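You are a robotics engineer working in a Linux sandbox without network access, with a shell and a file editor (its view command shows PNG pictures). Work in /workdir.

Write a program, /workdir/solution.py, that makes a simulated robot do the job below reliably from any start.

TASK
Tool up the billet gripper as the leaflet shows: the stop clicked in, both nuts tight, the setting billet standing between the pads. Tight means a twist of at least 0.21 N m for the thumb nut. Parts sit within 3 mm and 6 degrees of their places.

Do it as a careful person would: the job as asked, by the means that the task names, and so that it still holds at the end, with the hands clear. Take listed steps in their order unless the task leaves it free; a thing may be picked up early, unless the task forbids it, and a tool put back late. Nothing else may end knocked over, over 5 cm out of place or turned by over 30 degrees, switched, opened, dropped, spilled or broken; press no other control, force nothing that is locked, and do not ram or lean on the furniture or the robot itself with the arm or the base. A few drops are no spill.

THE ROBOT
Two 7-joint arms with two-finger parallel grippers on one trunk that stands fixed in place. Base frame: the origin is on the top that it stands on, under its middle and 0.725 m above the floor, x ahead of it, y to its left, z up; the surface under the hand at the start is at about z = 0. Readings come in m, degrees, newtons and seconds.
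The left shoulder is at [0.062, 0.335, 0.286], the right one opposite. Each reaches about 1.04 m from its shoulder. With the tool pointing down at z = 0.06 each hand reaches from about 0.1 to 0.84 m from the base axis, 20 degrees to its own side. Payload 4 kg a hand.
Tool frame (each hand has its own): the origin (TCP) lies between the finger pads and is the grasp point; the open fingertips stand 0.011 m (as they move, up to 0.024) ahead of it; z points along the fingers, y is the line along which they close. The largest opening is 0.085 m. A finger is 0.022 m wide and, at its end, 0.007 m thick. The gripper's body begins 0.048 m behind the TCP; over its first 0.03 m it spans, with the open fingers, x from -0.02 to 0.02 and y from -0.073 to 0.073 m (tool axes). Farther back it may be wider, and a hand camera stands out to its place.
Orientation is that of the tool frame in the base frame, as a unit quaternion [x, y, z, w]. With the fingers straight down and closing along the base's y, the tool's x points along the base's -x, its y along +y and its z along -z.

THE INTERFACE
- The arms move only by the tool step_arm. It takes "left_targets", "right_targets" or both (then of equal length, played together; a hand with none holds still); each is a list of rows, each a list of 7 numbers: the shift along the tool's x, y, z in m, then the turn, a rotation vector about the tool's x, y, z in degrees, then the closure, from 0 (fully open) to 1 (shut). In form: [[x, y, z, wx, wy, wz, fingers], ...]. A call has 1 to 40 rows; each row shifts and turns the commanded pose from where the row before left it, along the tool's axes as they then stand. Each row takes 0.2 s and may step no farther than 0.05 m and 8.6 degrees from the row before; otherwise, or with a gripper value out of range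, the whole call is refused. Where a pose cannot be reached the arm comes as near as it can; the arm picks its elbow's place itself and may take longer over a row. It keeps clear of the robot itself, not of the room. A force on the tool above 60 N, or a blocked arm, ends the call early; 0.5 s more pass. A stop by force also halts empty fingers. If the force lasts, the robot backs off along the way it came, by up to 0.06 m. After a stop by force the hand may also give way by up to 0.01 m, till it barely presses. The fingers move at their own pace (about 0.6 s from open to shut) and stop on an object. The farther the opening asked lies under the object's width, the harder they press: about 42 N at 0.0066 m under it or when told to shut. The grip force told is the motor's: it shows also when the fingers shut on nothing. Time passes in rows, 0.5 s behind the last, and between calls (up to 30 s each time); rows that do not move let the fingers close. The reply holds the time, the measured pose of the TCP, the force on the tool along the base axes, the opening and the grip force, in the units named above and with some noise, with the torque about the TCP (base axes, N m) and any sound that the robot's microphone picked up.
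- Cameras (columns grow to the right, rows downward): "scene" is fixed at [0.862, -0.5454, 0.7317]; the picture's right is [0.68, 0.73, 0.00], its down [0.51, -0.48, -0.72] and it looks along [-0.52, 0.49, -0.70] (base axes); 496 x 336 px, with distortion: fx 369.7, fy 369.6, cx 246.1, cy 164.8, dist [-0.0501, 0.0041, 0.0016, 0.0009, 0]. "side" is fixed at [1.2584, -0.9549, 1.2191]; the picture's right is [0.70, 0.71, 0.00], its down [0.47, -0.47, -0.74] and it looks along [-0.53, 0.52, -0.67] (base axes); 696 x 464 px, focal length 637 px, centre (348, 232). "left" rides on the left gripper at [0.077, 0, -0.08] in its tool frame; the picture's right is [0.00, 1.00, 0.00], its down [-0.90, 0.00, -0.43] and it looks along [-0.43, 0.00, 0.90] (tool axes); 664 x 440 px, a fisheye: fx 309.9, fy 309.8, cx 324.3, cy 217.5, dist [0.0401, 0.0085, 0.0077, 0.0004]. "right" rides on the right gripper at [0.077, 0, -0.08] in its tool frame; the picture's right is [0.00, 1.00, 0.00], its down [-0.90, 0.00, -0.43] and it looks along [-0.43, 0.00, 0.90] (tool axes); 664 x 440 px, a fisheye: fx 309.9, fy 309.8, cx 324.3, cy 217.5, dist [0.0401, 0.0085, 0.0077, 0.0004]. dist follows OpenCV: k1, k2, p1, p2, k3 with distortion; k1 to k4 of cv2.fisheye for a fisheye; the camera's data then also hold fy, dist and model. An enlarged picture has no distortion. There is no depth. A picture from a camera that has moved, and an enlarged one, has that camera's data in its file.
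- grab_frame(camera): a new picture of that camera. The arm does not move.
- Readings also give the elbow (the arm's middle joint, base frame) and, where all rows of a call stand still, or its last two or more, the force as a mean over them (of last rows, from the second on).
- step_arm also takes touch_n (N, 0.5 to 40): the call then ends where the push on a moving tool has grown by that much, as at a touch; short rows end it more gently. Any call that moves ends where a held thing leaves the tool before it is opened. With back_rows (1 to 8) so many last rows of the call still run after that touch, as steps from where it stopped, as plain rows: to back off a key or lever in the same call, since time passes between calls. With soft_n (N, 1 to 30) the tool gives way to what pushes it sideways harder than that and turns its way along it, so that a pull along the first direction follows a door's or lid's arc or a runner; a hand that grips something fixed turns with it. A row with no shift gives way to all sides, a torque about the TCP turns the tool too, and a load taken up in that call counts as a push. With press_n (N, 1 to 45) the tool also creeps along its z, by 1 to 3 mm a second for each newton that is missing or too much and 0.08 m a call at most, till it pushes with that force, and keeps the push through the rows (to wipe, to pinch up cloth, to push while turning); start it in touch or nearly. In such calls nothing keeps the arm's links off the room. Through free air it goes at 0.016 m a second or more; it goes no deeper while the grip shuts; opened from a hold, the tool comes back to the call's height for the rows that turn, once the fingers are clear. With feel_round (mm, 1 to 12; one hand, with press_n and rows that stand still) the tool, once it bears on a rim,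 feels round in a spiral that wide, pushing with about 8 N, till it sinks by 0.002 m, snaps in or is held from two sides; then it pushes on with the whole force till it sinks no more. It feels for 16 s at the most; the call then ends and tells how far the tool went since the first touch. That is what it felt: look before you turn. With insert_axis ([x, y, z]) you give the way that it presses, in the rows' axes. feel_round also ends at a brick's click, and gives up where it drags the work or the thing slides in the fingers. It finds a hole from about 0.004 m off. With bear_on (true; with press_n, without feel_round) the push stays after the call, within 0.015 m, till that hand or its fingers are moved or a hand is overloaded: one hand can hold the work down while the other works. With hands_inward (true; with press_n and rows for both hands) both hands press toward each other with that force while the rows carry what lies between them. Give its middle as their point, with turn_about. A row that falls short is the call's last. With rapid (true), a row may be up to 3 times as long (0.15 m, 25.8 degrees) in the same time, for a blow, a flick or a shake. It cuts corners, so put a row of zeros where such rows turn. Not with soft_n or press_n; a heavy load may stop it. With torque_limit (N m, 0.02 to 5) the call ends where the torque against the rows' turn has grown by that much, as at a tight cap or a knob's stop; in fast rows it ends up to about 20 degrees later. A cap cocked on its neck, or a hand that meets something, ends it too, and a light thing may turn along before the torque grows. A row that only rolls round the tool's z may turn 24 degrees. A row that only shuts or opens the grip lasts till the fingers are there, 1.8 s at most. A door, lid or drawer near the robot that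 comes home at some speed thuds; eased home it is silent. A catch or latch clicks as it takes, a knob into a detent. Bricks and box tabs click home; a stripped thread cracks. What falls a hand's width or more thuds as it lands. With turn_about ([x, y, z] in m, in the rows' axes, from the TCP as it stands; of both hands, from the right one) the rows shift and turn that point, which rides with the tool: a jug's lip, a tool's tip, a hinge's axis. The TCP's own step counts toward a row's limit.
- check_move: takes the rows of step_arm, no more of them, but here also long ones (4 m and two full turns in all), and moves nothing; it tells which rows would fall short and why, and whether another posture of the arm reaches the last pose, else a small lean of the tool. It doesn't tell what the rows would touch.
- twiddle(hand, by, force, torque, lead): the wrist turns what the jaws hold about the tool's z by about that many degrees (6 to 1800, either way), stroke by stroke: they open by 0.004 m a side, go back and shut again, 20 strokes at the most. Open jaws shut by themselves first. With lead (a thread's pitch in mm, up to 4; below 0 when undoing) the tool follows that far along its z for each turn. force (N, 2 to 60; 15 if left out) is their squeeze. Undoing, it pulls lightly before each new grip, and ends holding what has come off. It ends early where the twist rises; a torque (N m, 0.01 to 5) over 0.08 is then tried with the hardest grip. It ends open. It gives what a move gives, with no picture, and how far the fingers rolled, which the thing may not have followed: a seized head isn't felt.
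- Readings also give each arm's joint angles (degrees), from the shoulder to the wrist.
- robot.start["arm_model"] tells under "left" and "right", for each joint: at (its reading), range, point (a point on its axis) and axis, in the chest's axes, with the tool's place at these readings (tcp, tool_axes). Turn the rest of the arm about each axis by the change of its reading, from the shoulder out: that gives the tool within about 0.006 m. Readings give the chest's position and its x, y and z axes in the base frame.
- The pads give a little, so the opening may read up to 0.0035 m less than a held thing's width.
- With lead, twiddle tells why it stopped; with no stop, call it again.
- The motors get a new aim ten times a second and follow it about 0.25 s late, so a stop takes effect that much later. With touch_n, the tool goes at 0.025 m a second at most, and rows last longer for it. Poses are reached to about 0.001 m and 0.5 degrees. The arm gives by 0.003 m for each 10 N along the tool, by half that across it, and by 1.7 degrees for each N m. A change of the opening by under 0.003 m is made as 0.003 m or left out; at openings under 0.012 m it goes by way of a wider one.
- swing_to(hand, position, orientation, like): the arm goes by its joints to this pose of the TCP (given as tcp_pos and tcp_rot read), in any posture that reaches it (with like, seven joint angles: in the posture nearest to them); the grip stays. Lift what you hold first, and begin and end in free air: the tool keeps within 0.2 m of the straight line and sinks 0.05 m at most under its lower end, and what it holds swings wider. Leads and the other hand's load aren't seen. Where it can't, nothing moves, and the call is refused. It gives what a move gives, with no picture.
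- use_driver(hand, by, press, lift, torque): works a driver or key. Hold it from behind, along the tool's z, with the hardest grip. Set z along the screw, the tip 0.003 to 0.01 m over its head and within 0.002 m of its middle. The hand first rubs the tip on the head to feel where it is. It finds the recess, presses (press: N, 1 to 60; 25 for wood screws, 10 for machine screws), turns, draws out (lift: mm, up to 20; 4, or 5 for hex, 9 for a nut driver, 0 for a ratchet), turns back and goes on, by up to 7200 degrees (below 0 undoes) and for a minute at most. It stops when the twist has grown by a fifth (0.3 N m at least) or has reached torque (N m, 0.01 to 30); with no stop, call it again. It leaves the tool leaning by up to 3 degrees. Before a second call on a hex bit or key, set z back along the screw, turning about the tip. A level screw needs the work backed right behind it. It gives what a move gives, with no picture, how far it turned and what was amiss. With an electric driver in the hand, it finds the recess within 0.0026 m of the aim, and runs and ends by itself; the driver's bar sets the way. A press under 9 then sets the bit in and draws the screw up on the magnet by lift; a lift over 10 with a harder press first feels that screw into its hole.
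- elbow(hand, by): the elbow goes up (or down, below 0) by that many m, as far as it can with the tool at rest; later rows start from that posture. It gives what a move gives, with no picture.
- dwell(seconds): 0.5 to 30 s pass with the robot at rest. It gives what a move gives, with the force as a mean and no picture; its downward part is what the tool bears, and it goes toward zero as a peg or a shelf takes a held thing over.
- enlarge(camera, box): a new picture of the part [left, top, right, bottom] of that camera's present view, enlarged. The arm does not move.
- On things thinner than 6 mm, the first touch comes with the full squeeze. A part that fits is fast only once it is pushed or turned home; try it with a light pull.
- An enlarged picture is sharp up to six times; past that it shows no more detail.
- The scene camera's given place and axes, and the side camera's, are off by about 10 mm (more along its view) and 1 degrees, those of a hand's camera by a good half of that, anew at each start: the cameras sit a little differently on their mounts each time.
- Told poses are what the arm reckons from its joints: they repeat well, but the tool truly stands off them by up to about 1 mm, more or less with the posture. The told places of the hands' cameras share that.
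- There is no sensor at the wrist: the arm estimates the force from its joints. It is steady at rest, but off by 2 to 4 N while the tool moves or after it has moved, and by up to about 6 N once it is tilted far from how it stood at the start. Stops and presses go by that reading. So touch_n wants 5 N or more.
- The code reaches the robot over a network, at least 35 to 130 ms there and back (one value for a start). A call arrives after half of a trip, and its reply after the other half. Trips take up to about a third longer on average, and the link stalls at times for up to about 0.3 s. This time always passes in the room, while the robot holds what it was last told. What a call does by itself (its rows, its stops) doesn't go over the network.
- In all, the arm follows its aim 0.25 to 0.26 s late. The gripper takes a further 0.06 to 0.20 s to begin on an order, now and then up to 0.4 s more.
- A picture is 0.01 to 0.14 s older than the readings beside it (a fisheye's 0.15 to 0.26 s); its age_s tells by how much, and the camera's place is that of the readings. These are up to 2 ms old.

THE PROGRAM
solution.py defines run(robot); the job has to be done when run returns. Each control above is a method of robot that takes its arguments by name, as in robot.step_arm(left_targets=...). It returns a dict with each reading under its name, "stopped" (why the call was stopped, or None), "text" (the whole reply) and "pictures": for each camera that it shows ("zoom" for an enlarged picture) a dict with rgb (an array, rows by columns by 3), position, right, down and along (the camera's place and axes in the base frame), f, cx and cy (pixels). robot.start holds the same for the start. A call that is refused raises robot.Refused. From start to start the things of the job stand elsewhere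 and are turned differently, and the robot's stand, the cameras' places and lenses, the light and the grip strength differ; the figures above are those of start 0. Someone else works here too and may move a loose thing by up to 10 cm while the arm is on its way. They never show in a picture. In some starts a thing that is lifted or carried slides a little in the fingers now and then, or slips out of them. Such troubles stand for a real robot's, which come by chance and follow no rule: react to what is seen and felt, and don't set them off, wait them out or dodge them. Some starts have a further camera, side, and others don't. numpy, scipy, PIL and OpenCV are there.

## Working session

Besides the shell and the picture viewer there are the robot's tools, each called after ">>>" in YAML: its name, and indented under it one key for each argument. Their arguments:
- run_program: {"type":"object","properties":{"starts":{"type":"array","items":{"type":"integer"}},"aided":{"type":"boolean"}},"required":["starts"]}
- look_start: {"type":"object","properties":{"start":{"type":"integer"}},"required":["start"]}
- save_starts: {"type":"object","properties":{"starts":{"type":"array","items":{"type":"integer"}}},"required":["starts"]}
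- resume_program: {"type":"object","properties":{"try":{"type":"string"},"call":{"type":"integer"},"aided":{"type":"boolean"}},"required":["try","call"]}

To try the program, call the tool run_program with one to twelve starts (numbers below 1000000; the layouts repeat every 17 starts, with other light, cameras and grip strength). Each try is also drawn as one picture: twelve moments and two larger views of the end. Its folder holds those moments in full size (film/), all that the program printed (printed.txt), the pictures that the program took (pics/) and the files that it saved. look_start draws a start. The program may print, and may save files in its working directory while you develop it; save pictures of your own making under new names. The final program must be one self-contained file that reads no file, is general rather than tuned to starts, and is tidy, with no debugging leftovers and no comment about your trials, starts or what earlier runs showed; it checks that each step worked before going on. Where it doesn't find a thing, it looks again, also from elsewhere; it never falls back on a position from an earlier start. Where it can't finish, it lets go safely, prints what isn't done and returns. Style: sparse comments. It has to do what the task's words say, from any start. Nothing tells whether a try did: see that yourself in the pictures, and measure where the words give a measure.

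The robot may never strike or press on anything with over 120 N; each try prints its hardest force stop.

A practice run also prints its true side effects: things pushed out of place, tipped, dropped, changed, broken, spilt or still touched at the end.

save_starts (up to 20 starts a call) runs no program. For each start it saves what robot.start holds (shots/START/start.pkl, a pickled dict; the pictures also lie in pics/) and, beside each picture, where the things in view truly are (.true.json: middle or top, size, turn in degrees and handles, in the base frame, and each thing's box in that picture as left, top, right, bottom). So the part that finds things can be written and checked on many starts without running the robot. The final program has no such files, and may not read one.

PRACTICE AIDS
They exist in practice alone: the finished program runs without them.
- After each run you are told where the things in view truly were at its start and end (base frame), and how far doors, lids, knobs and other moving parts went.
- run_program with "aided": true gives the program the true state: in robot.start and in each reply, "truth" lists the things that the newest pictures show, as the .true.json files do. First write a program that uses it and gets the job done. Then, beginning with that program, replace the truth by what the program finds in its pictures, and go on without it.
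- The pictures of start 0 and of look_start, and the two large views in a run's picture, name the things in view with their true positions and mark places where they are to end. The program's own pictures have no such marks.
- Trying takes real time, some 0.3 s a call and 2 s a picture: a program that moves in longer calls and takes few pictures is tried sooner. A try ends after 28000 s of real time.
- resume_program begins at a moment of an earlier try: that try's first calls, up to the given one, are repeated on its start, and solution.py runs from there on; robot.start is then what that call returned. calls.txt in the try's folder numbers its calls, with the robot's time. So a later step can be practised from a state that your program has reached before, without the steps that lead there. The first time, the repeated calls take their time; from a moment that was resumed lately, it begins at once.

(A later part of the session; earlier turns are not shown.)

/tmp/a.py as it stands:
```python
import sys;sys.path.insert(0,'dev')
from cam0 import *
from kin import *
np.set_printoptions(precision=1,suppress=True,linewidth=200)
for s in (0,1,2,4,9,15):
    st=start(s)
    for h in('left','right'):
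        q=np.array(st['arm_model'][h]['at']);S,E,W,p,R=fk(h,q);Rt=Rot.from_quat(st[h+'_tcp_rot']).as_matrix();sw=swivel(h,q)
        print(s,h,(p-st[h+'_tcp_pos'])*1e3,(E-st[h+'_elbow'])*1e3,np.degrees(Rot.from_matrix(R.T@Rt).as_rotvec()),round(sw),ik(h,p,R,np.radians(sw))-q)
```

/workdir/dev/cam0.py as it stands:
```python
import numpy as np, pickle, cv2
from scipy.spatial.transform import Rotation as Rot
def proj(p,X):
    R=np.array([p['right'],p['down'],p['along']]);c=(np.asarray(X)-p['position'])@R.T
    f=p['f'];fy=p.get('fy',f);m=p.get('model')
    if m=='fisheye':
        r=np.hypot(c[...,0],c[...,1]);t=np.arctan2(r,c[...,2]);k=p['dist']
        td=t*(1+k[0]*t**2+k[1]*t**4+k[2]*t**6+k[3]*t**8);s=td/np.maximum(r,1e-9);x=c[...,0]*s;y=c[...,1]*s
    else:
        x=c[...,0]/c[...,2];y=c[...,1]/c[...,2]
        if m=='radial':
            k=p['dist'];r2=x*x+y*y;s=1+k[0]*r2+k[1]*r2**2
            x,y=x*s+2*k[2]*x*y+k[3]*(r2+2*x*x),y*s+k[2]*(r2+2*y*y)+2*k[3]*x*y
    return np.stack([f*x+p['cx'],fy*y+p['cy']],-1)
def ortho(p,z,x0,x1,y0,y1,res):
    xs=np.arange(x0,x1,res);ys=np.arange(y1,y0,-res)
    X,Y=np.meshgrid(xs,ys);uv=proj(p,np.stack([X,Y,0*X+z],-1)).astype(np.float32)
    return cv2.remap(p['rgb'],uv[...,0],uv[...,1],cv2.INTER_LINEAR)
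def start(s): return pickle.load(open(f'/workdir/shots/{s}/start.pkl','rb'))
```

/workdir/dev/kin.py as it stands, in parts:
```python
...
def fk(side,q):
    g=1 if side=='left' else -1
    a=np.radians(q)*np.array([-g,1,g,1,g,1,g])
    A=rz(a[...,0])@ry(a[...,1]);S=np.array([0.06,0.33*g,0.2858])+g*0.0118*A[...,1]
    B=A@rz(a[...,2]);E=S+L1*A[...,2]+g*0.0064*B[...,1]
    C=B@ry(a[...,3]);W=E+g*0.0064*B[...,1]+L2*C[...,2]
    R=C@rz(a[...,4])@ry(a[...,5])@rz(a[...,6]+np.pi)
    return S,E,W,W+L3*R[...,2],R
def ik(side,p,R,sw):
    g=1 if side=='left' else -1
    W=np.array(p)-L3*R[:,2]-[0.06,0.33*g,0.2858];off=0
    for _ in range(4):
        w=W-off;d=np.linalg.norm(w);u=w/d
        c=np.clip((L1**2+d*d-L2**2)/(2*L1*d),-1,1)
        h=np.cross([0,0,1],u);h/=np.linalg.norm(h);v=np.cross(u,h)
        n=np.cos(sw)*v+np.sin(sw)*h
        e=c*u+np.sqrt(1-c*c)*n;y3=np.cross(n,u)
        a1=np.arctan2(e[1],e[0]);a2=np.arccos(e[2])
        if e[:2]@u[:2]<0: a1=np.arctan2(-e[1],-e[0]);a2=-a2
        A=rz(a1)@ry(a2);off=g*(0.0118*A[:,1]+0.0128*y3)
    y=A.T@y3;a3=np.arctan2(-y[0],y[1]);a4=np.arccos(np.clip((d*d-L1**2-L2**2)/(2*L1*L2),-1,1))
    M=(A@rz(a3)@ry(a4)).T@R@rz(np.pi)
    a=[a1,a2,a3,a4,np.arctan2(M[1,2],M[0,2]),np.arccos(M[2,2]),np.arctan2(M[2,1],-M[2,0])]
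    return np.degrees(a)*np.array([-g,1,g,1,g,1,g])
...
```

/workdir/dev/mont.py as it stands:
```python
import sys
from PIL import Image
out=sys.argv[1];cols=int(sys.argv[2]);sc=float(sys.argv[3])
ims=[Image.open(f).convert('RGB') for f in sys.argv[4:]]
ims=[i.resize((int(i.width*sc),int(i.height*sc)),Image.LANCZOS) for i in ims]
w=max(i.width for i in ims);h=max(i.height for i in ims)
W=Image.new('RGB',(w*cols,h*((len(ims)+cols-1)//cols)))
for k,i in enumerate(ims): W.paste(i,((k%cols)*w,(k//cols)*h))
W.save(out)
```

```bash
cd /workdir && sed -i 's/+g\*0.0064/-g*0.0064/g; s/+0.0128\*y3/-0.0128*y3/' dev/kin.py && python3 /tmp/a.py | head -6; head -42 runs/004_start1/printed.txt | cut -c1-200; python3 dev/mont.py pics/m.png 5 0.45 $(ls runs/004_start1/pics/*zoom.png | tail -n +8 | head -22)
```

```text
0 left [0.4 0.2 0. ] [-0.1 -0.2  0.5] [ 0. -0.  0.] 4 [ 2.4 -0.2  3.1  0.1 -0.7 -0.   0.7]
0 right [ 0.2 -0.2  0.2] [ 0.1 -0.1  0.6] [ 0.  -0.1  0. ] -49 [-174.    64.8 -174.8   -3.1    0.9   -0.    -0.1]
1 left [ 0.1  0.2 -0. ] [-0.1 -0.4  0.5] [ 0.  0. -0.] 8 [ 0.8 -0.1  1.2  0.  -0.5 -0.   0.4]
1 right [-0.1 -0.4 -0.1] [-0.5 -0.4 -0.3] [-0.  0. -0.] -42 [ 0.1 -0.3  0.4  0.  -0.3 -0.2  0.3]
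2 left [ 0.2  0.2 -0.1] [-0.3 -0.2 -0.5] [-0. -0.  0.] -7 [ 0.2  0.   0.4  0.  -0.2  0.   0.1]
2 right [-0.3 -0.3  0.2] [-0.4 -0.3  0.3] [ 0.1  0.  -0. ] 5 [ 6.8  0.2  7.8  0.2 -0.8  0.1  1.1]
swing [23. 11. 18. 74. -3. 95. -6.] dq [-6. -0. -2. -0.  1.  0.  3.] err [0.1 0.3 0.3] [0.   0.   0.11] None 8.0 5.6
clock: 8.0
left_tcp_pos: [0.4501, 0.2903, 0.4203]
left_tcp_rot: [1.0, 0.001, 0.0, 0.0]
left_wrist_force: [-1.2, -1.5, 0.3]
left_ft_torque: [0.21, -0.34, 0.18]
left_gripper_width: 0.0851
left_gripper_force: 0.1
left_joint angles: [17.5, 10.7, 15.4, 74.0, -2.8, 95.7, -2.7]
left_elbow: [0.1381, 0.3112, 0.6989]
right_tcp_pos: [0.4563, -0.2957, 0.3188]
right_tcp_rot: [0.001, 1.0, 0.0, -0.001]
right_wrist_force: [0.1, 0.1, 0.0]
right_ft_torque: [-0.03, 0.02, 0.0]
right_gripper_width: 0.0851
right_gripper_force: 0.0
right_joint angles: [-44.0, 32.1, -80.4, 88.5, 31.7, 86.3, 142.8]
right_elbow: [0.21, -0.489, 0.6451]
chest position: [0.0, -0.0, 0.2858]
chest axes: [[1.0, 0.0, 0.0], [0.0, 1.0, 0.0], [0.0, 0.0, 1.0]]
swing [  42.   22.    0.   96.   -0.   62. -122.] dq [-4.  0. -1. -0.  0.  0.  4.] err [ 0.2  0.3 -0.1] [0.16 0.01 0.3 ] None 22.1 10.4
go [ 0.4  -0.06  0.22] err [-0.2  0.2  0. ] [-0.11  0.02 -0.28] None [29.0, 22.5, -13.0, 95.8, 5.6, 62.2, -64.0] 25.6
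-6.028605819801387
go [ 0.4  -0.06  0.22] err [-0.1  0.1 -0.1] [ 0.04 -0.11  0.5 ] None [19.7, 24.3, -26.4, 95.4, 11.8, 63.0, -9.0] 29.0
-12.395443602651179
go [ 0.4  -0.06  0.22] err [-0.3 -0.3  0.3] [ 0.16  0.01 -0.18] None [10.8, 27.2, -40.4, 95.2, 19.2, 64.7, 43.4] 32.3
-20.01838110651672
go [ 0.4  -0.06  0.22] err [-0.1  0.7  0.3] [-0.34  0.06  0.55] None [2.3, 33.3, -57.1, 94.3, 29.8, 69.2, 94.3] 35.7
-31.731420679476116
go [ 0.32 -0.06  0.22] err [-0.3 -0.6 -0.5] [-0.13 -0.09  0.3 ] None [2.3, 25.9, -60.7, 105.4, 25.1, 63.7, 88.2] 38.1
-26.998387323563424
go [ 0.32 -0.16  0.22] err [-0.8  0.   0. ] [ 0.38  0.17 -0.17] None [-23.6, 17.7, -69.5, 115.9, 19.4, 58.8, 104.6] 40.6
-21.498697559842686
go [ 0.45 -0.16  0.2 ] err [ 0.8 -1.2 -0.9] [ 0.09 -0.13 -0.15] None [-14.0, 34.1, -57.6, 98.3, 31.2, 65.3, 107.0] 43.4
-32.10347017518867
swing [  6.  14.   0. 117. -32.  52. -75.] dq [-5.  0. -0.  0.  1.  2.  3.] err [-0.2  -0.31 -0.47] [-0.22 -0.09  0.13] None 54.5 7.1
swing [-11.  38.   0.  94. -36.  77. -42.] dq [-3.  0.  1. -0.  1.  2.  2.] err [-0.16  0.3  -0.39] [ 0.01 -0.03  0.23] None 58.0 1.5
swing [ 18.  22.   0. 105.  -0.  53. -98.] dq [-2.  0.  2.  0. -1. -0.  5.] err [ 0.35  0.09 -0.6 ] [-0.09  0.07 -0.18] None 62.7 2.2
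swing [ 22.  27.  -0.  97.   0.  56. -12.] dq [-4.  0. -0. -0.  0.  0.  3.] err [ 0.41 -0.45 -0.1 ] [-0.02  0.23 -0.02] None 68.9 2.9
swing [ 29.  23.   0. 103.  -0.  54.  71.] dq [-3.  0.  1. -0. -0. -0.  4.] err [ 0.15  0.11 -0.2 ] [ 0.09 -0.07 -0.02] None 75.0 2.6
swing [ 27.  19.  -0. 111.   0.  51. 143.] dq [-4. -0. -1.  0.  0. -0.  4.] err [-0.11 -0.35 -0.2 ] [ 0.13  0.22 -0.1 ] None 80.6 2.5
swing [-27.  22.  -0. 127. -50.  48. -43.] dq [-2. -0.  4.  0.  1.  3.  4.] err [-0.06  0.07 -0.37] [-0.17  0.15 -0.03] None 92.0 5.9
```

View /workdir/pics/m.png

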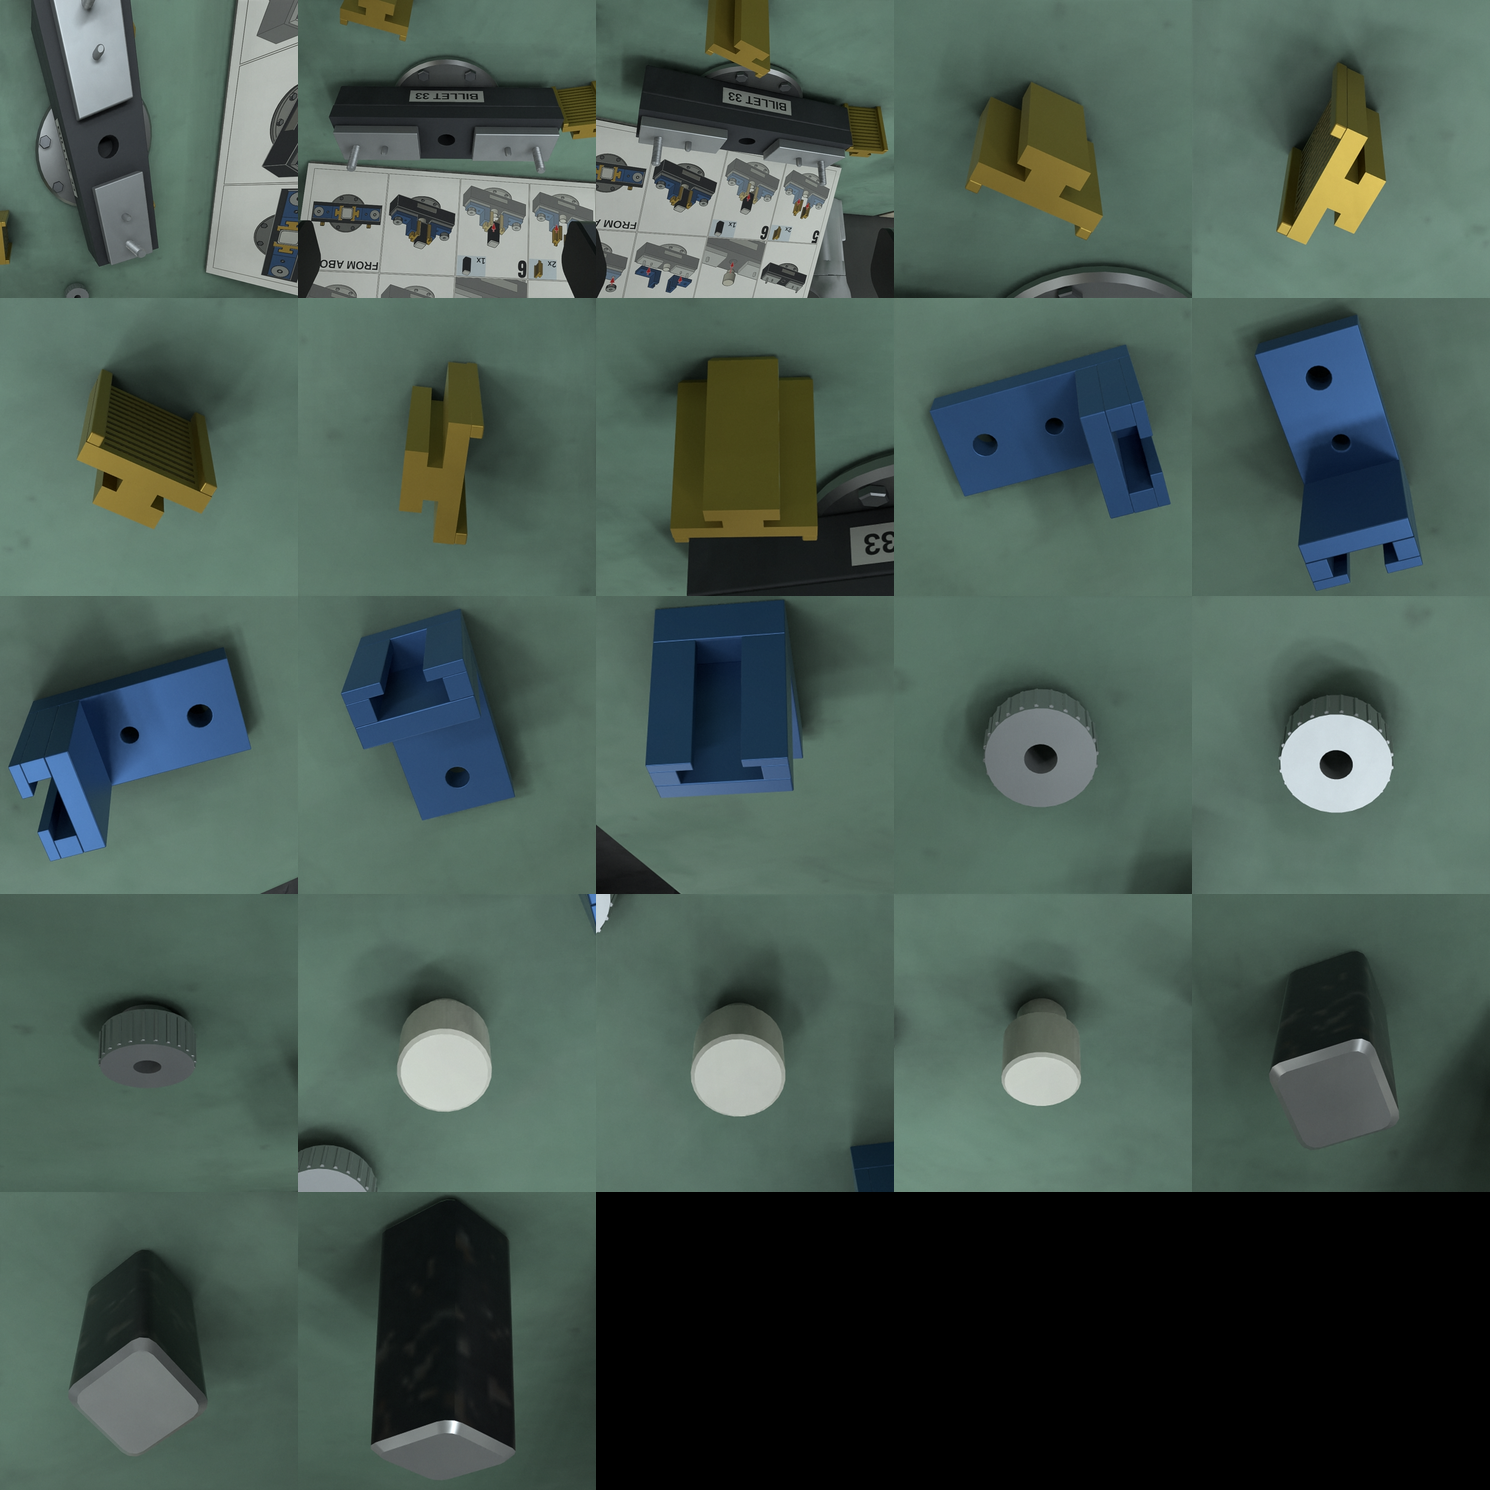

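```bash
cd /workdir && mkdir -p src && cat > src/a_geom.py <<'EOF'
"""Tools up the billet gripper: end stop, fingers, thumb nuts, jaw pads and setting billet."""
from dataclasses import dataclass
from functools import lru_cache
from itertools import product

import cv2
import numpy as np
from scipy.optimize import least_squares
from scipy.spatial import ConvexHull
from scipy.spatial.transform import Rotation

MM = 0.001
DEG = np.pi / 180
UP = np.array([0.0, 0.0, 1.0])
norm = np.linalg.norm


# ---------------------------------------------------------------- poses

def pose(position=(0, 0, 0), rotation=np.eye(3)):
    T = np.eye(4)
    T[:3, :3], T[:3, 3] = rotation, position
    return T


def turn(axis, degrees):
    i, j = {'x': (1, 2), 'y': (2, 0), 'z': (0, 1)}[axis]
    T = np.eye(4)
    T[i, i] = T[j, j] = np.cos(degrees * DEG)
    T[j, i] = np.sin(degrees * DEG)
    T[i, j] = -T[j, i]
    return T


def inv(T):
    return pose(-T[:3, :3].T @ T[:3, 3], T[:3, :3].T)


def apply(T, points):
    return points @ T[:3, :3].T + T[:3, 3]


def shifted(T, shift):
    return pose(T[:3, 3] + shift, T[:3, :3])


def nudged(T, step):
    return pose(T[:3, 3] + step[:3], Rotation.from_rotvec(step[3:]).as_matrix() @ T[:3, :3])


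def offset(A, B):
    """The shift and the turn, in base axes, that lead from pose A to pose B."""
    return np.r_[B[:3, 3] - A[:3, 3], Rotation.from_matrix(B[:3, :3] @ A[:3, :3].T).as_rotvec()]


def apart(A, B):
    step = offset(A, B)
    return norm(step[:3]), norm(step[3:]) / DEG


def spread(millimetres, degrees):
    return np.r_[np.ones(3) * millimetres * MM, np.ones(3) * degrees * DEG]


def unit(v):
    return v / np.maximum(norm(v, axis=-1, keepdims=True), 1e-12)


# ---------------------------------------------------------------- shapes

def box(x0, x1, y0, y1, z0, z1):
    return np.array(list(product((x0, x1), (y0, y1), (z0, z1)))) * MM


def lathe(profile, x=0, y=0, sides=32):
    angles = np.arange(sides) * 2 * np.pi / sides
    return np.array([(x + r * np.cos(a), y + r * np.sin(a), z) for r, z in profile for a in angles]) * MM


def rounded_bar(core, profile):
    angles = np.radians([(90 * k + 45, 90 * k + a) for k in range(4) for a in np.linspace(0, 90, 5)])
    return np.array([(core * np.sign(np.cos(c)) + r * np.cos(a), core * np.sign(np.sin(c)) + r * np.sin(a), z)
                     for r, z in profile for c, a in angles]) * MM


class Shape:
    """A union of convex solids, with sample points along its edges and round its holes."""

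    def __init__(self, solids, holes=(), spacing=1.5 * MM):
        self.solids = solids
        self.corners = np.vstack(solids)
        self.radius = norm(self.corners, axis=1).max()
        hulls = [ConvexHull(solid) for solid in solids]
        planes = [np.unique(hull.equations.round(7), axis=0) for hull in hulls]
        self.planes = np.vstack(planes)
        self.first = np.cumsum([0] + [len(p) for p in planes[:-1]])
        edges = [(*hull.points[np.delete(hull.simplices[f], k)], hull.equations[f, :3], hull.equations[g, :3])
                 for hull in hulls for (f, k), g in np.ndenumerate(hull.neighbors)
                 if f < g and hull.equations[f, :3] @ hull.equations[g, :3] < 0.9999]
        samples = self._sample(edges, spacing)
        samples = samples[~self._seams(samples)]
        rims = [(a, b, UP, -UP) for rim in holes for a, b in zip(rim, np.roll(rim, 1, axis=0))]
        if rims:
            samples = np.concatenate([samples, self._sample(rims, spacing)])
        self.points, self.tangents, self.left, self.right = samples.transpose(1, 0, 2)
        self.sharp = (self.left * self.right).sum(1) < 0.85

    @staticmethod
    def _sample(edges, spacing):
        samples = []
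        for a, b, left, right in edges:
            n = max(1, round(norm(b - a) / spacing))
            samples += [(a + (b - a) * (i + 0.5) / n, unit(b - a), left, right) for i in range(n)]
        return np.array(samples)

    def _seams(self, samples):
        points, tangents, left, right = samples.transpose(1, 0, 2)
        across = np.cross(tangents, left)
        filled = sum(self.distance(points + 0.05 * MM * (np.cos(a) * left + np.sin(a) * across)) < 0
                     for a in np.radians(np.arange(15, 360, 30)))
        return np.where((left * right).sum(1) < 0.85, filled % 6 == 0, filled > 6)

    def distance(self, points):
        heights = points @ self.planes[:, :3].T + self.planes[:, 3]
        return np.maximum.reduceat(heights, self.first, axis=1).min(1)

    def hides(self, eye, points, grown=-0.02 * MM):
        at_eye = self.planes[:, :3] @ eye + self.planes[:, 3] - grown
        rate = (points - eye) @ self.planes[:, :3].T
        rate[np.abs(rate) < 1e-12] = 1e-12
        crossing = -at_eye / rate
        enters = np.maximum.reduceat(np.where(rate < 0, crossing, 0), self.first, axis=1)
        leaves = np.minimum.reduceat(np.where(rate > 0, crossing, 1), self.first, axis=1)
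        return (enters < leaves).any(1)

    def edges_seen(self, eye):
        sight = eye - self.points
        left, right = (sight * self.left).sum(1) > 0, (sight * self.right).sum(1) > 0
        index = np.flatnonzero(np.where(self.sharp, left | right, left != right))
        return index[~self.hides(eye, self.points[index])]
EOF
cat > dev/geo.py <<'EOF'
import sys,pickle;sys.path[:0]=['/workdir/dev','/workdir/src']
from a_geom import *
from cam0 import proj
from PIL import Image
np.set_printoptions(precision=2,suppress=True,linewidth=200)
def finger(d):
    f=d['f'];w=d['w'];H=d['H'];b=d['b']
    s=[box(-f,f,-w,w,0,b),box(d['u'],d['s0'],-w,w,0,H)]
    for g in(1,-1): s+=[box(d['u'],f,g*d['sw'],g*w,0,H),box(d['s1'],f,g*d['nw'],g*w,0,H)]
    return s,[lathe([(d['r1'],b)],d['x1']),lathe([(d['r2'],b)],d['x2'])]
def pad(d):
    f=d['f'];w=d['w'];H=d['H']
    s=[box(d['p0'],d['p1'],-w,w,0,H),box(d['p0'],f,-d['nw'],d['nw'],0,H),box(d['h0'],f,-d['hw'],d['hw'],0,H)]
    for g in(1,-1): s+=[box(-f,d['p1'],g*d['lw'],g*w,0,H)]
    return s,[]
def nut(d): return [lathe([(d['r'],d['z']),(d['r'],d['H'])]),lathe([(d['rc'],0),(d['rc'],10)])],[lathe([(d['rh'],d['H'])])]
def stop(d): return [lathe([(d['r'],d['z']),(d['r'],d['H']-d['c']),(d['r']-d['c'],d['H'])]),lathe([(d['rc'],0),(d['rc'],20)])],[]
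def billet(d): return [rounded_bar(d['w']-d['r'],[(d['r']-d['c2'],0),(d['r'],d['c2']),(d['r'],d['H']-d['c']),(d['r']-d['c'],d['H'])])],[]
def body(d):
    s=[box(-d['L'],d['L'],-d['W'],d['W'],d['z0'],d['z1']),lathe([(d['rf'],0),(d['rf'],d['zf'])],sides=64)]
    for g in(1,-1): s+=[box(g*d['a'],g*d['b'],-d['w'],d['w'],d['z1']-1,d['z2']),lathe([(d['rs'],d['z1']),(d['rs'],d['zs']-1),(d['rs']-1,d['zs'])],g*d['xs']),lathe([(d['rd'],d['z1']),(d['rd'],d['zd']-1),(d['rd']-1,d['zd'])],g*d['xd'])]
    return s,[lathe([(d['rh'],d['z1'])])]
def campose(p): return pose(p['position'],Rotation.from_matrix(np.array([p['right'],p['down'],p['along']]).T).as_matrix())
def pr(p,M,X):
    c=apply(inv(campose(p)@M),X);return c[:,:2]/c[:,2:]*p['f']+[p['cx'],p['cy']]
def search(p,uv,n,r):
    if 'feat' not in p: p['feat']=cv2.GaussianBlur(np.sqrt(p['rgb'].astype(np.float32)+10),(0,0),0.8)
    s=np.arange(-r-2,r+3);t=n[:,::-1]*[1,-1];prof=0
    for k in(-2,-1,0,1,2):
        q=(uv[:,None]+s[None,:,None]*n[:,None]+k*t[:,None]).astype(np.float32);prof=prof+cv2.remap(p['feat'],q[...,0],q[...,1],cv2.INTER_LINEAR,borderMode=cv2.BORDER_REPLICATE)/5
    dd=prof[:,2:]-prof[:,:-2];dd=dd+2*(dd-dd.mean(-1,keepdims=True));g=norm(dd,axis=-1)
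    pk=(g[:,1:-1]>=g[:,2:])&(g[:,1:-1]>g[:,:-2]);sc=g[:,1:-1]*pk*np.exp(-.5*(s[2:-2]/(r*.7))**2);i=sc.argmax(1);a=np.arange(len(i))
    l,m,h=g[a,i],g[a,i+1],g[a,i+2]
    return s[i+2]+np.clip(.5*(l-h)/(l-2*m+h-1e-9),-.5,.5),np.clip((sc[a,i]-.2)/.6,0,1)
def flat(m): return np.vstack(m[0]+m[1])
def corr(fn,d,T,p,M,r):
    m=fn(d);S=Shape(*m);eye=apply(inv(T),(campose(p)@M)[:3,3]);i=S.edges_seen(eye);P,t=S.points[i],S.tangents[i]
    V=flat(m);A=[];B=[];F=[]
    for x,u in zip(P,t):
        e=V-x;al=e@u;on=norm(e-al[:,None]*u,axis=1)<1e-7
        a=np.where(on&(al<0),al,-9).argmax();b=np.where(on&(al>0),al,9).argmin();A.append(a);B.append(b);F.append(-al[a]/(al[b]-al[a]))
    uv=pr(p,M,apply(T,P));tt=unit(pr(p,M,apply(T,P+t*1e-4))-uv);n=tt[:,::-1]*[1,-1]
    o,w=search(p,uv,n,r);w=w*((uv>5)&(uv<658)).all(1)
    return np.array(A),np.array(B),np.array(F)[:,None],uv+o[:,None]*n,n,w,uv
def solve(objs,m,radii,free=True,freem=True):
    """objs: dicts with fn,d,x(xyz yaw),views,nu"""
    for r in radii:
        def TT(x,nu): return nudged(pose(x[:3]*MM)@turn('z',x[3]),np.r_[nu*MM,0,0,0])
        def MMt(m): return nudged(np.eye(4),m*spread(1,1))
        C=[[corr(o['fn'],o['d'],TT(o['x'],nu),p,MMt(m),max(2,int(r*o.get('k',1)))) for p,nu in zip(o['views'],o['nu'])] for o in objs]
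        x0=np.concatenate([m]+[np.r_[o['x'],list(o['d'].values()),o['nu'].ravel()] for o in objs])
        cache={}
        def res(x,store=False):
            out=[(x[:6]-m)*(0.05 if freem else 1e3)];k=6;M=MMt(x[:6])
            for j,(o,c) in enumerate(zip(objs,C)):
                nd=len(o['d']);y=x[k:k+4+nd+o['nu'].size];k+=len(y);key=(j,y.tobytes(),x[:6].tobytes())
                d=dict(zip(o['d'],y[4:4+nd]));nu=y[4+nd:].reshape(-1,3)
                if key not in cache:
                    V=flat(o['fn'](d));oo=[(y[4:4+nd]-list(o['d'].values()))*np.array([1 if free and q not in o.get('fix',()) else 1e3 for q in d]),nu.ravel()*8,y[2:3]*o.get('wz',20)]
                    for p,u,(A,B,F,q,n,w,_) in zip(o['views'],nu,c):
                        e=((pr(p,M,apply(TT(y[:4],u),V[A]*(1-F)+V[B]*F))-q)*n).sum(1);s=max(.7,r*o.get('k',1)/4)
                        oo.append(np.sqrt(w)*np.sign(e)*s*np.sqrt(np.log1p((e/s)**2)))
                    cache[key]=np.concatenate(oo)
                out.append(cache[key])
                if store: o['x'],o['d'],o['nu']=y[:4],d,nu
            return np.concatenate(out)
        s=least_squares(res,x0,max_nfev=6,diff_step=None);res(s.x,True);m=s.x[:6];print(r,m,np.sqrt(np.mean(s.fun**2)),flush=True)
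    ims=[]
    for o,c in zip(objs,C):
        print(o['fn'].__name__,o['x'],{k:round(float(v),2) for k,v in o['d'].items()},o['nu'].ravel())
        for p,cc in zip(o['views'],c):
            im=p['rgb'].copy()
            for u in cc[-1]: cv2.circle(im,(int(u[0]*16),int(u[1]*16)),16,(255,0,0),-1,cv2.LINE_AA,4)
            ims.append(im)
    return m,ims
def sheet(ims,cols,sc,name='/workdir/pics/m.png'):
    ims=[cv2.resize(i,None,fx=sc,fy=sc,interpolation=cv2.INTER_AREA) for i in ims];ims+=[0*ims[0]]*(-len(ims)%cols)
    Image.fromarray(np.vstack([np.hstack(ims[i:i+cols]) for i in range(0,len(ims),cols)])).save(name)
if __name__=='__main__':
    D=pickle.load(open('/workdir/runs/004_start1/views.pkl','rb'))
    def ob(fn,x,d,**k):
        v=[e[1] for e in D if e[0]==fn.__name__];return dict(fn=fn,x=np.array(x,float),d=d,views=v,nu=np.zeros((len(v),3)),**k)
    objs=[ob(finger,[641,-279,0,167],dict(f=37.5,w=19,H=52,b=12,u=19,s0=26,s1=33.5,sw=12,nw=6.5,r1=4.5,x1=-21,r2=3.3,x2=4),fix='H'),
     ob(pad,[447,-188,0,-106],dict(f=11.5,w=22,H=54,p0=-7.5,p1=-.5,nw=5.5,h0=5,hw=11,lw=18),fix='H'),
     ob(nut,[561,-127,0,0],dict(r=14,z=5,H=17,rc=9,rh=4),fix='H'),ob(stop,[220,-178,0,0],dict(r=12,z=12,H=30,c=1,rc=7),fix='H'),
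     ob(billet,[664,41,0,10],dict(w=16.5,r=4,c=2,c2=2,H=80),fix='H')]
    m,ims=solve(objs,np.zeros(6),[60,50,40,30,20,12],free=False)
    m,ims=solve(objs,m,[14,10,7,5,3])
    pickle.dump((objs,m),open('/tmp/geo.pkl','wb'))
    sheet(ims,5,.45)
EOF
time python3 dev/geo.py
```

```text
60 [ 1.39  0.86 13.64  0.21  0.17  0.18] 8.689875060459505
50 [ 2.47  0.64 15.14  0.13 -0.03  0.23] 6.223205189607023
40 [ 2.19  0.24 15.35  0.04  0.03  0.08] 5.015352358867046
30 [ 1.84 -0.13 15.39 -0.05  0.09 -0.04] 3.8040934553598342
20 [ 1.7  -0.35 15.33 -0.1   0.12 -0.12] 2.7964253343992422
12 [ 1.73 -0.72 15.04 -0.19  0.11 -0.22] 1.8947616779467185
finger [ 639.58 -279.29   -0.    167.02] {'f': 37.51, 'w': 18.98, 'H': 52.01, 'b': 11.99, 'u': 18.97, 's0': 26.0, 's1': 33.51, 'sw': 12.0, 'nw': 6.51, 'r1': 4.5, 'x1': -21.01, 'r2': 3.3, 'x2': 4.0} [-0.07 -0.28 -0.16 -0.01  0.29 -0.5   0.54  0.32  0.03 -0.44 -0.02  0.22 -0.02 -0.31  0.4 ]
pad [ 445.46 -188.66    0.01 -106.37] {'f': 11.5, 'w': 22.0, 'H': 54.0, 'p0': -7.5, 'p1': -0.5, 'nw': 5.5, 'h0': 4.99, 'hw': 11.01, 'lw': 18.0} [ 0.18 -0.04  0.13  0.    0.02 -0.11 -0.2  -0.65 -0.45  0.29 -0.13 -0.12 -0.28  0.81  0.59]
nut [ 559.99 -128.33    0.27    0.41] {'r': 14.02, 'z': 5.0, 'H': 17.0, 'rc': 9.0, 'rh': 4.01} [ 0.08 -0.45  0.82  0.72  0.65  0.53 -0.79 -0.21  0.31]
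stop [ 219.52 -179.      0.2     2.46] {'r': 12.01, 'z': 12.0, 'H': 30.0, 'c': 0.98, 'rc': 7.0} [-0.02 -0.21  0.49  0.03  0.1   0.46 -0.02  0.11  0.28]
billet [663.19  40.28  -0.36   9.09] {'w': 16.48, 'r': 4.01, 'c': 1.98, 'c2': 2.0, 'H': 80.0} [-0.04 -0.1  -0.77  0.32 -0.77 -0.87 -0.29  0.87 -0.63]
14 [ 1.32 -1.91 12.34 -0.42  0.2  -0.36] 1.3530633229620588
10 [ 1.35 -2.02 12.3  -0.45  0.19 -0.39] 0.9218572288152878
7 [ 1.41 -2.11 12.52 -0.48  0.18 -0.39] 0.7221068897841423
5 [ 1.57 -2.15 13.04 -0.5   0.14 -0.36] 0.5705510726863932
3 [ 1.61 -2.07 13.74 -0.49  0.13 -0.36] 0.45508638672435864
finger [ 639.47 -279.34    0.04  167.23] {'f': 37.69, 'w': 19.07, 'H': 52.01, 'b': 11.69, 'u': 17.7, 's0': 25.5, 's1': 33.74, 'sw': 11.56, 'nw': 6.7, 'r1': 4.67, 'x1': -22.63, 'r2': 3.44, 'x2': 4.55} [-0.03 -0.23 -0.03  0.06  0.1   0.29  0.08  0.32 -0.16 -0.38  0.05 -0.11  0.27 -0.24  0.24]
pad [ 445.38 -188.73    0.1  -106.36] {'f': 11.58, 'w': 22.16, 'H': 54.0, 'p0': -7.78, 'p1': -0.7, 'nw': 6.12, 'h0': 4.26, 'hw': 11.13, 'lw': 17.68} [ 0.16 -0.19 -0.05  0.16  0.03  0.03 -0.18 -0.32  0.    0.11 -0.17 -0.01 -0.25  0.65  0.68]
nut [ 559.8  -127.7     0.02    3.4 ] {'r': 14.68, 'z': 4.85, 'H': 17.0, 'rc': 9.29, 'rh': 4.35} [ 0.13 -0.15 -0.08  0.15 -0.13 -0.03 -0.29  0.28  0.27]
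stop [ 219.6  -178.96   -0.04    2.7 ] {'r': 12.12, 'z': 12.89, 'H': 30.0, 'c': 0.0, 'rc': 6.75} [-0.01 -0.28 -0.06 -0.03  0.16 -0.11  0.04  0.12 -0.06]
billet [662.86  39.97   0.    10.1 ] {'w': 16.72, 'r': 5.55, 'c': 2.45, 'c2': 1.98, 'H': 80.0} [ 0.33 -0.23 -0.09  0.09 -0.06  0.13 -0.42  0.29 -0.03]
real	0m18.425s
user	0m28.753s
sys	0m0.520s
```

View /workdir/pics/m.png

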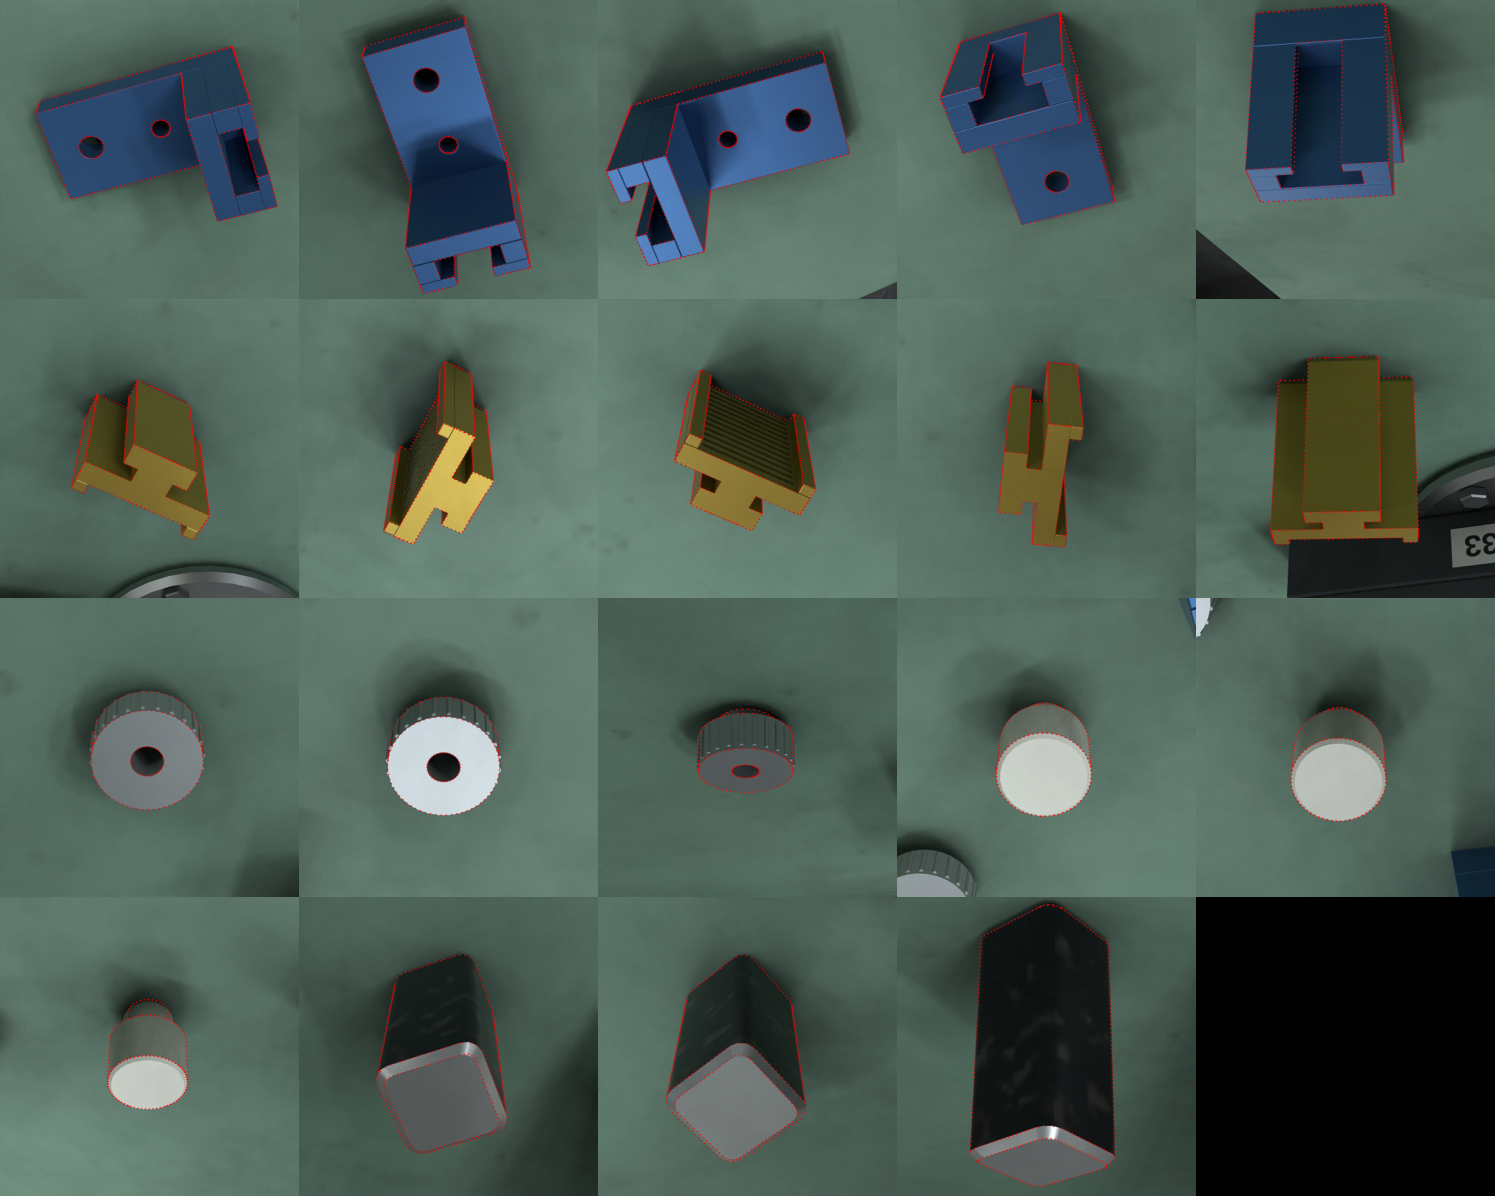

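```bash
cd /workdir && cat > /tmp/b.py <<'EOF'
import sys;sys.path.insert(0,'dev')
from geo import *
objs,m=pickle.load(open('/tmp/geo.pkl','rb'))
for o,u in zip(objs,[dict(f=37.5,w=19),dict(w=22),{},dict(c=1.2),dict(w=16.5)]): o['d'].update(u);o['fix']=['H']+[k for k in u if k!='c']
m,ims=solve(objs,m,[5,4,3,3,3])
pickle.dump((objs,m),open('/tmp/geo2.pkl','wb'))
D=pickle.load(open('/workdir/runs/004_start1/views.pkl','rb'))
V=[e[1] for e in D if e[0]=='body'];M=nudged(np.eye(4),m*spread(1,1))
def orth(p,z):
    X,Y=np.meshgrid(np.arange(.26,.54,.0005),np.arange(0.01,-.13,-.0005));uv=pr(p,M,np.c_[X.ravel(),Y.ravel(),0*X.ravel()+z]).reshape(X.shape+(2,)).astype(np.float32)
    return cv2.remap(p['rgb'],uv[...,0],uv[...,1],cv2.INTER_LINEAR)
sheet([(orth(V[0],z)//2+orth(V[3],z)//2) for z in(.055,.06,.065,.07)],2,1)
EOF
python3 /tmp/b.py
```

```text
5 [ 1.56 -1.53 15.   -0.37  0.14 -0.35] 0.5973500822403168
4 [ 1.57 -1.6  15.02 -0.39  0.14 -0.35] 0.5263598298355942
3 [ 1.61 -1.69 15.03 -0.41  0.13 -0.35] 0.44734141792337917
3 [ 1.61 -1.7  15.03 -0.41  0.13 -0.34] 0.44430081185802917
3 [ 1.61 -1.71 15.03 -0.41  0.13 -0.34] 0.4438578105038599
finger [ 639.52 -279.36   -0.05  167.22] {'f': 37.5, 'w': 19.0, 'H': 52.01, 'b': 11.73, 'u': 17.63, 's0': 25.37, 's1': 33.58, 'sw': 11.5, 'nw': 6.67, 'r1': 4.65, 'x1': -22.52, 'r2': 3.43, 'x2': 4.54} [-0.04 -0.14 -0.12 -0.05  0.17  0.12  0.01  0.27 -0.26 -0.35  0.02 -0.23  0.43 -0.31  0.15]
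pad [ 445.36 -188.79    0.11 -106.38] {'f': 11.51, 'w': 22.0, 'H': 54.0, 'p0': -7.73, 'p1': -0.68, 'nw': 6.08, 'h0': 4.23, 'hw': 11.06, 'lw': 17.58} [ 0.22 -0.24  0.03  0.25  0.11  0.   -0.18 -0.17 -0.    0.07 -0.07 -0.02 -0.35  0.37  0.68]
nut [ 559.81 -127.72    0.02    3.45] {'r': 14.6, 'z': 4.9, 'H': 17.0, 'rc': 9.15, 'rh': 4.33} [ 0.13 -0.15 -0.08  0.17 -0.11 -0.05 -0.3   0.26  0.23]
stop [ 219.22 -179.09    0.03    2.57] {'r': 12.1, 'z': 11.88, 'H': 30.0, 'c': 1.01, 'rc': 7.19} [ 0.01  0.07  0.04  0.2  -0.1  -0.   -0.21  0.04  0.18]
billet [662.73  39.88   0.01  10.09] {'w': 16.5, 'r': 5.11, 'c': 2.39, 'c2': 2.24, 'H': 80.0} [ 0.38 -0.33 -0.04  0.04  0.15  0.25 -0.41  0.19 -0.17]
```

View /workdir/pics/m.png

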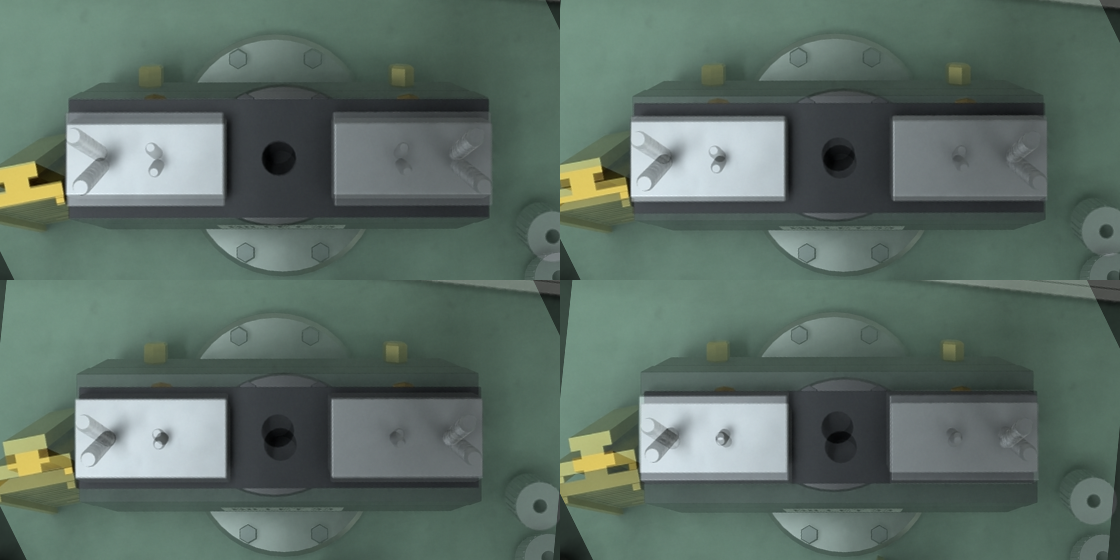

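```bash
cd /workdir && cat > /tmp/b.py <<'EOF'
import sys;sys.path.insert(0,'dev')
from geo import *
objs,m=pickle.load(open('/tmp/geo2.pkl','rb'))
D=pickle.load(open('/workdir/runs/004_start1/views.pkl','rb'))
V=[e[1] for e in D if e[0]=='body']
b=dict(fn=body,x=np.array([399.5,-69,0,0]),d=dict(L=104,W=28,z0=14,z1=56,rf=48,zf=8,a=26,b=102,w=20,z2=64,rs=4,zs=90,xs=86,rd=3,zd=73,xd=59,rh=8),views=V,nu=np.zeros((len(V),3)))
m,ims=solve([b],m,[10,8,6,4,3],freem=False)
m,ims=solve([b]+objs[:2],m,[3,3,2])
pickle.dump((b,m),open('/tmp/geo3.pkl','wb'))
sheet([ims[i] for i in(0,2,8,9)],2,1)
EOF
python3 /tmp/b.py
```

```text
10 [ 1.61 -1.71 15.03 -0.41  0.13 -0.34] 1.5176013684093568
8 [ 1.61 -1.71 15.03 -0.42  0.13 -0.34] 1.1673365124456772
6 [ 1.61 -1.71 15.03 -0.42  0.13 -0.34] 0.8167064461672492
4 [ 1.61 -1.71 15.04 -0.42  0.13 -0.34] 0.584187864450432
3 [ 1.61 -1.71 15.04 -0.42  0.13 -0.34] 0.4651883621780728
body [399.12 -68.77  -0.02   0.1 ] {'L': 104.99, 'W': 29.95, 'z0': 11.29, 'z1': 55.02, 'rf': 46.08, 'zf': 2.49, 'a': 26.31, 'b': 101.91, 'w': 19.79, 'z2': 64.77, 'rs': 3.95, 'zs': 91.13, 'xs': 85.18, 'rd': 2.79, 'zd': 74.2, 'xd': 58.12, 'rh': 8.46} [ 0.19 -0.36 -0.11  0.71 -0.03  0.26  0.35  0.08 -0.02  0.02  0.03 -0.06 -0.15 -0.23 -0.22  0.09 -0.07  0.05 -0.35  0.2  -0.16 -0.76  0.06 -0.19 -0.15  0.31 -0.03  0.04  0.01  0.37]
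3 [ 1.69 -1.54 15.06 -0.41  0.12 -0.31] 0.44473395926489284
3 [ 1.68 -1.52 15.06 -0.41  0.12 -0.31] 0.44527691062400077
2 [ 1.69 -1.55 15.08 -0.42  0.12 -0.31] 0.38478894326395247
body [399.16 -68.81  -0.01   0.06] {'L': 104.92, 'W': 29.93, 'z0': 11.51, 'z1': 55.23, 'rf': 45.14, 'zf': 2.6, 'a': 26.28, 'b': 101.82, 'w': 19.77, 'z2': 64.97, 'rs': 3.97, 'zs': 91.3, 'xs': 85.11, 'rd': 2.82, 'zd': 74.37, 'xd': 58.07, 'rh': 8.45} [ 0.07 -0.25 -0.09  0.59 -0.02  0.24  0.34  0.02  0.01  0.07  0.   -0.07 -0.07 -0.15 -0.22  0.11 -0.06  0.04 -0.27  0.15 -0.13 -0.59  0.09 -0.17 -0.24  0.27  0.01 -0.   -0.06  0.35]
finger [ 639.54 -279.35   -0.02  167.18] {'f': 37.5, 'w': 19.0, 'H': 52.01, 'b': 11.74, 'u': 17.63, 's0': 25.37, 's1': 33.58, 'sw': 11.5, 'nw': 6.66, 'r1': 4.65, 'x1': -22.51, 'r2': 3.43, 'x2': 4.55} [-0.03  0.01 -0.11 -0.22  0.18  0.15 -0.03  0.11 -0.23 -0.21 -0.01 -0.21  0.48 -0.29  0.26]
pad [ 445.36 -188.79    0.16 -106.42] {'f': 11.5, 'w': 22.0, 'H': 54.0, 'p0': -7.74, 'p1': -0.69, 'nw': 6.08, 'h0': 4.23, 'hw': 11.06, 'lw': 17.57} [ 0.14 -0.15  0.08  0.17  0.03  0.07 -0.1  -0.29  0.05  0.17 -0.05  0.04 -0.38  0.46  0.76]
```

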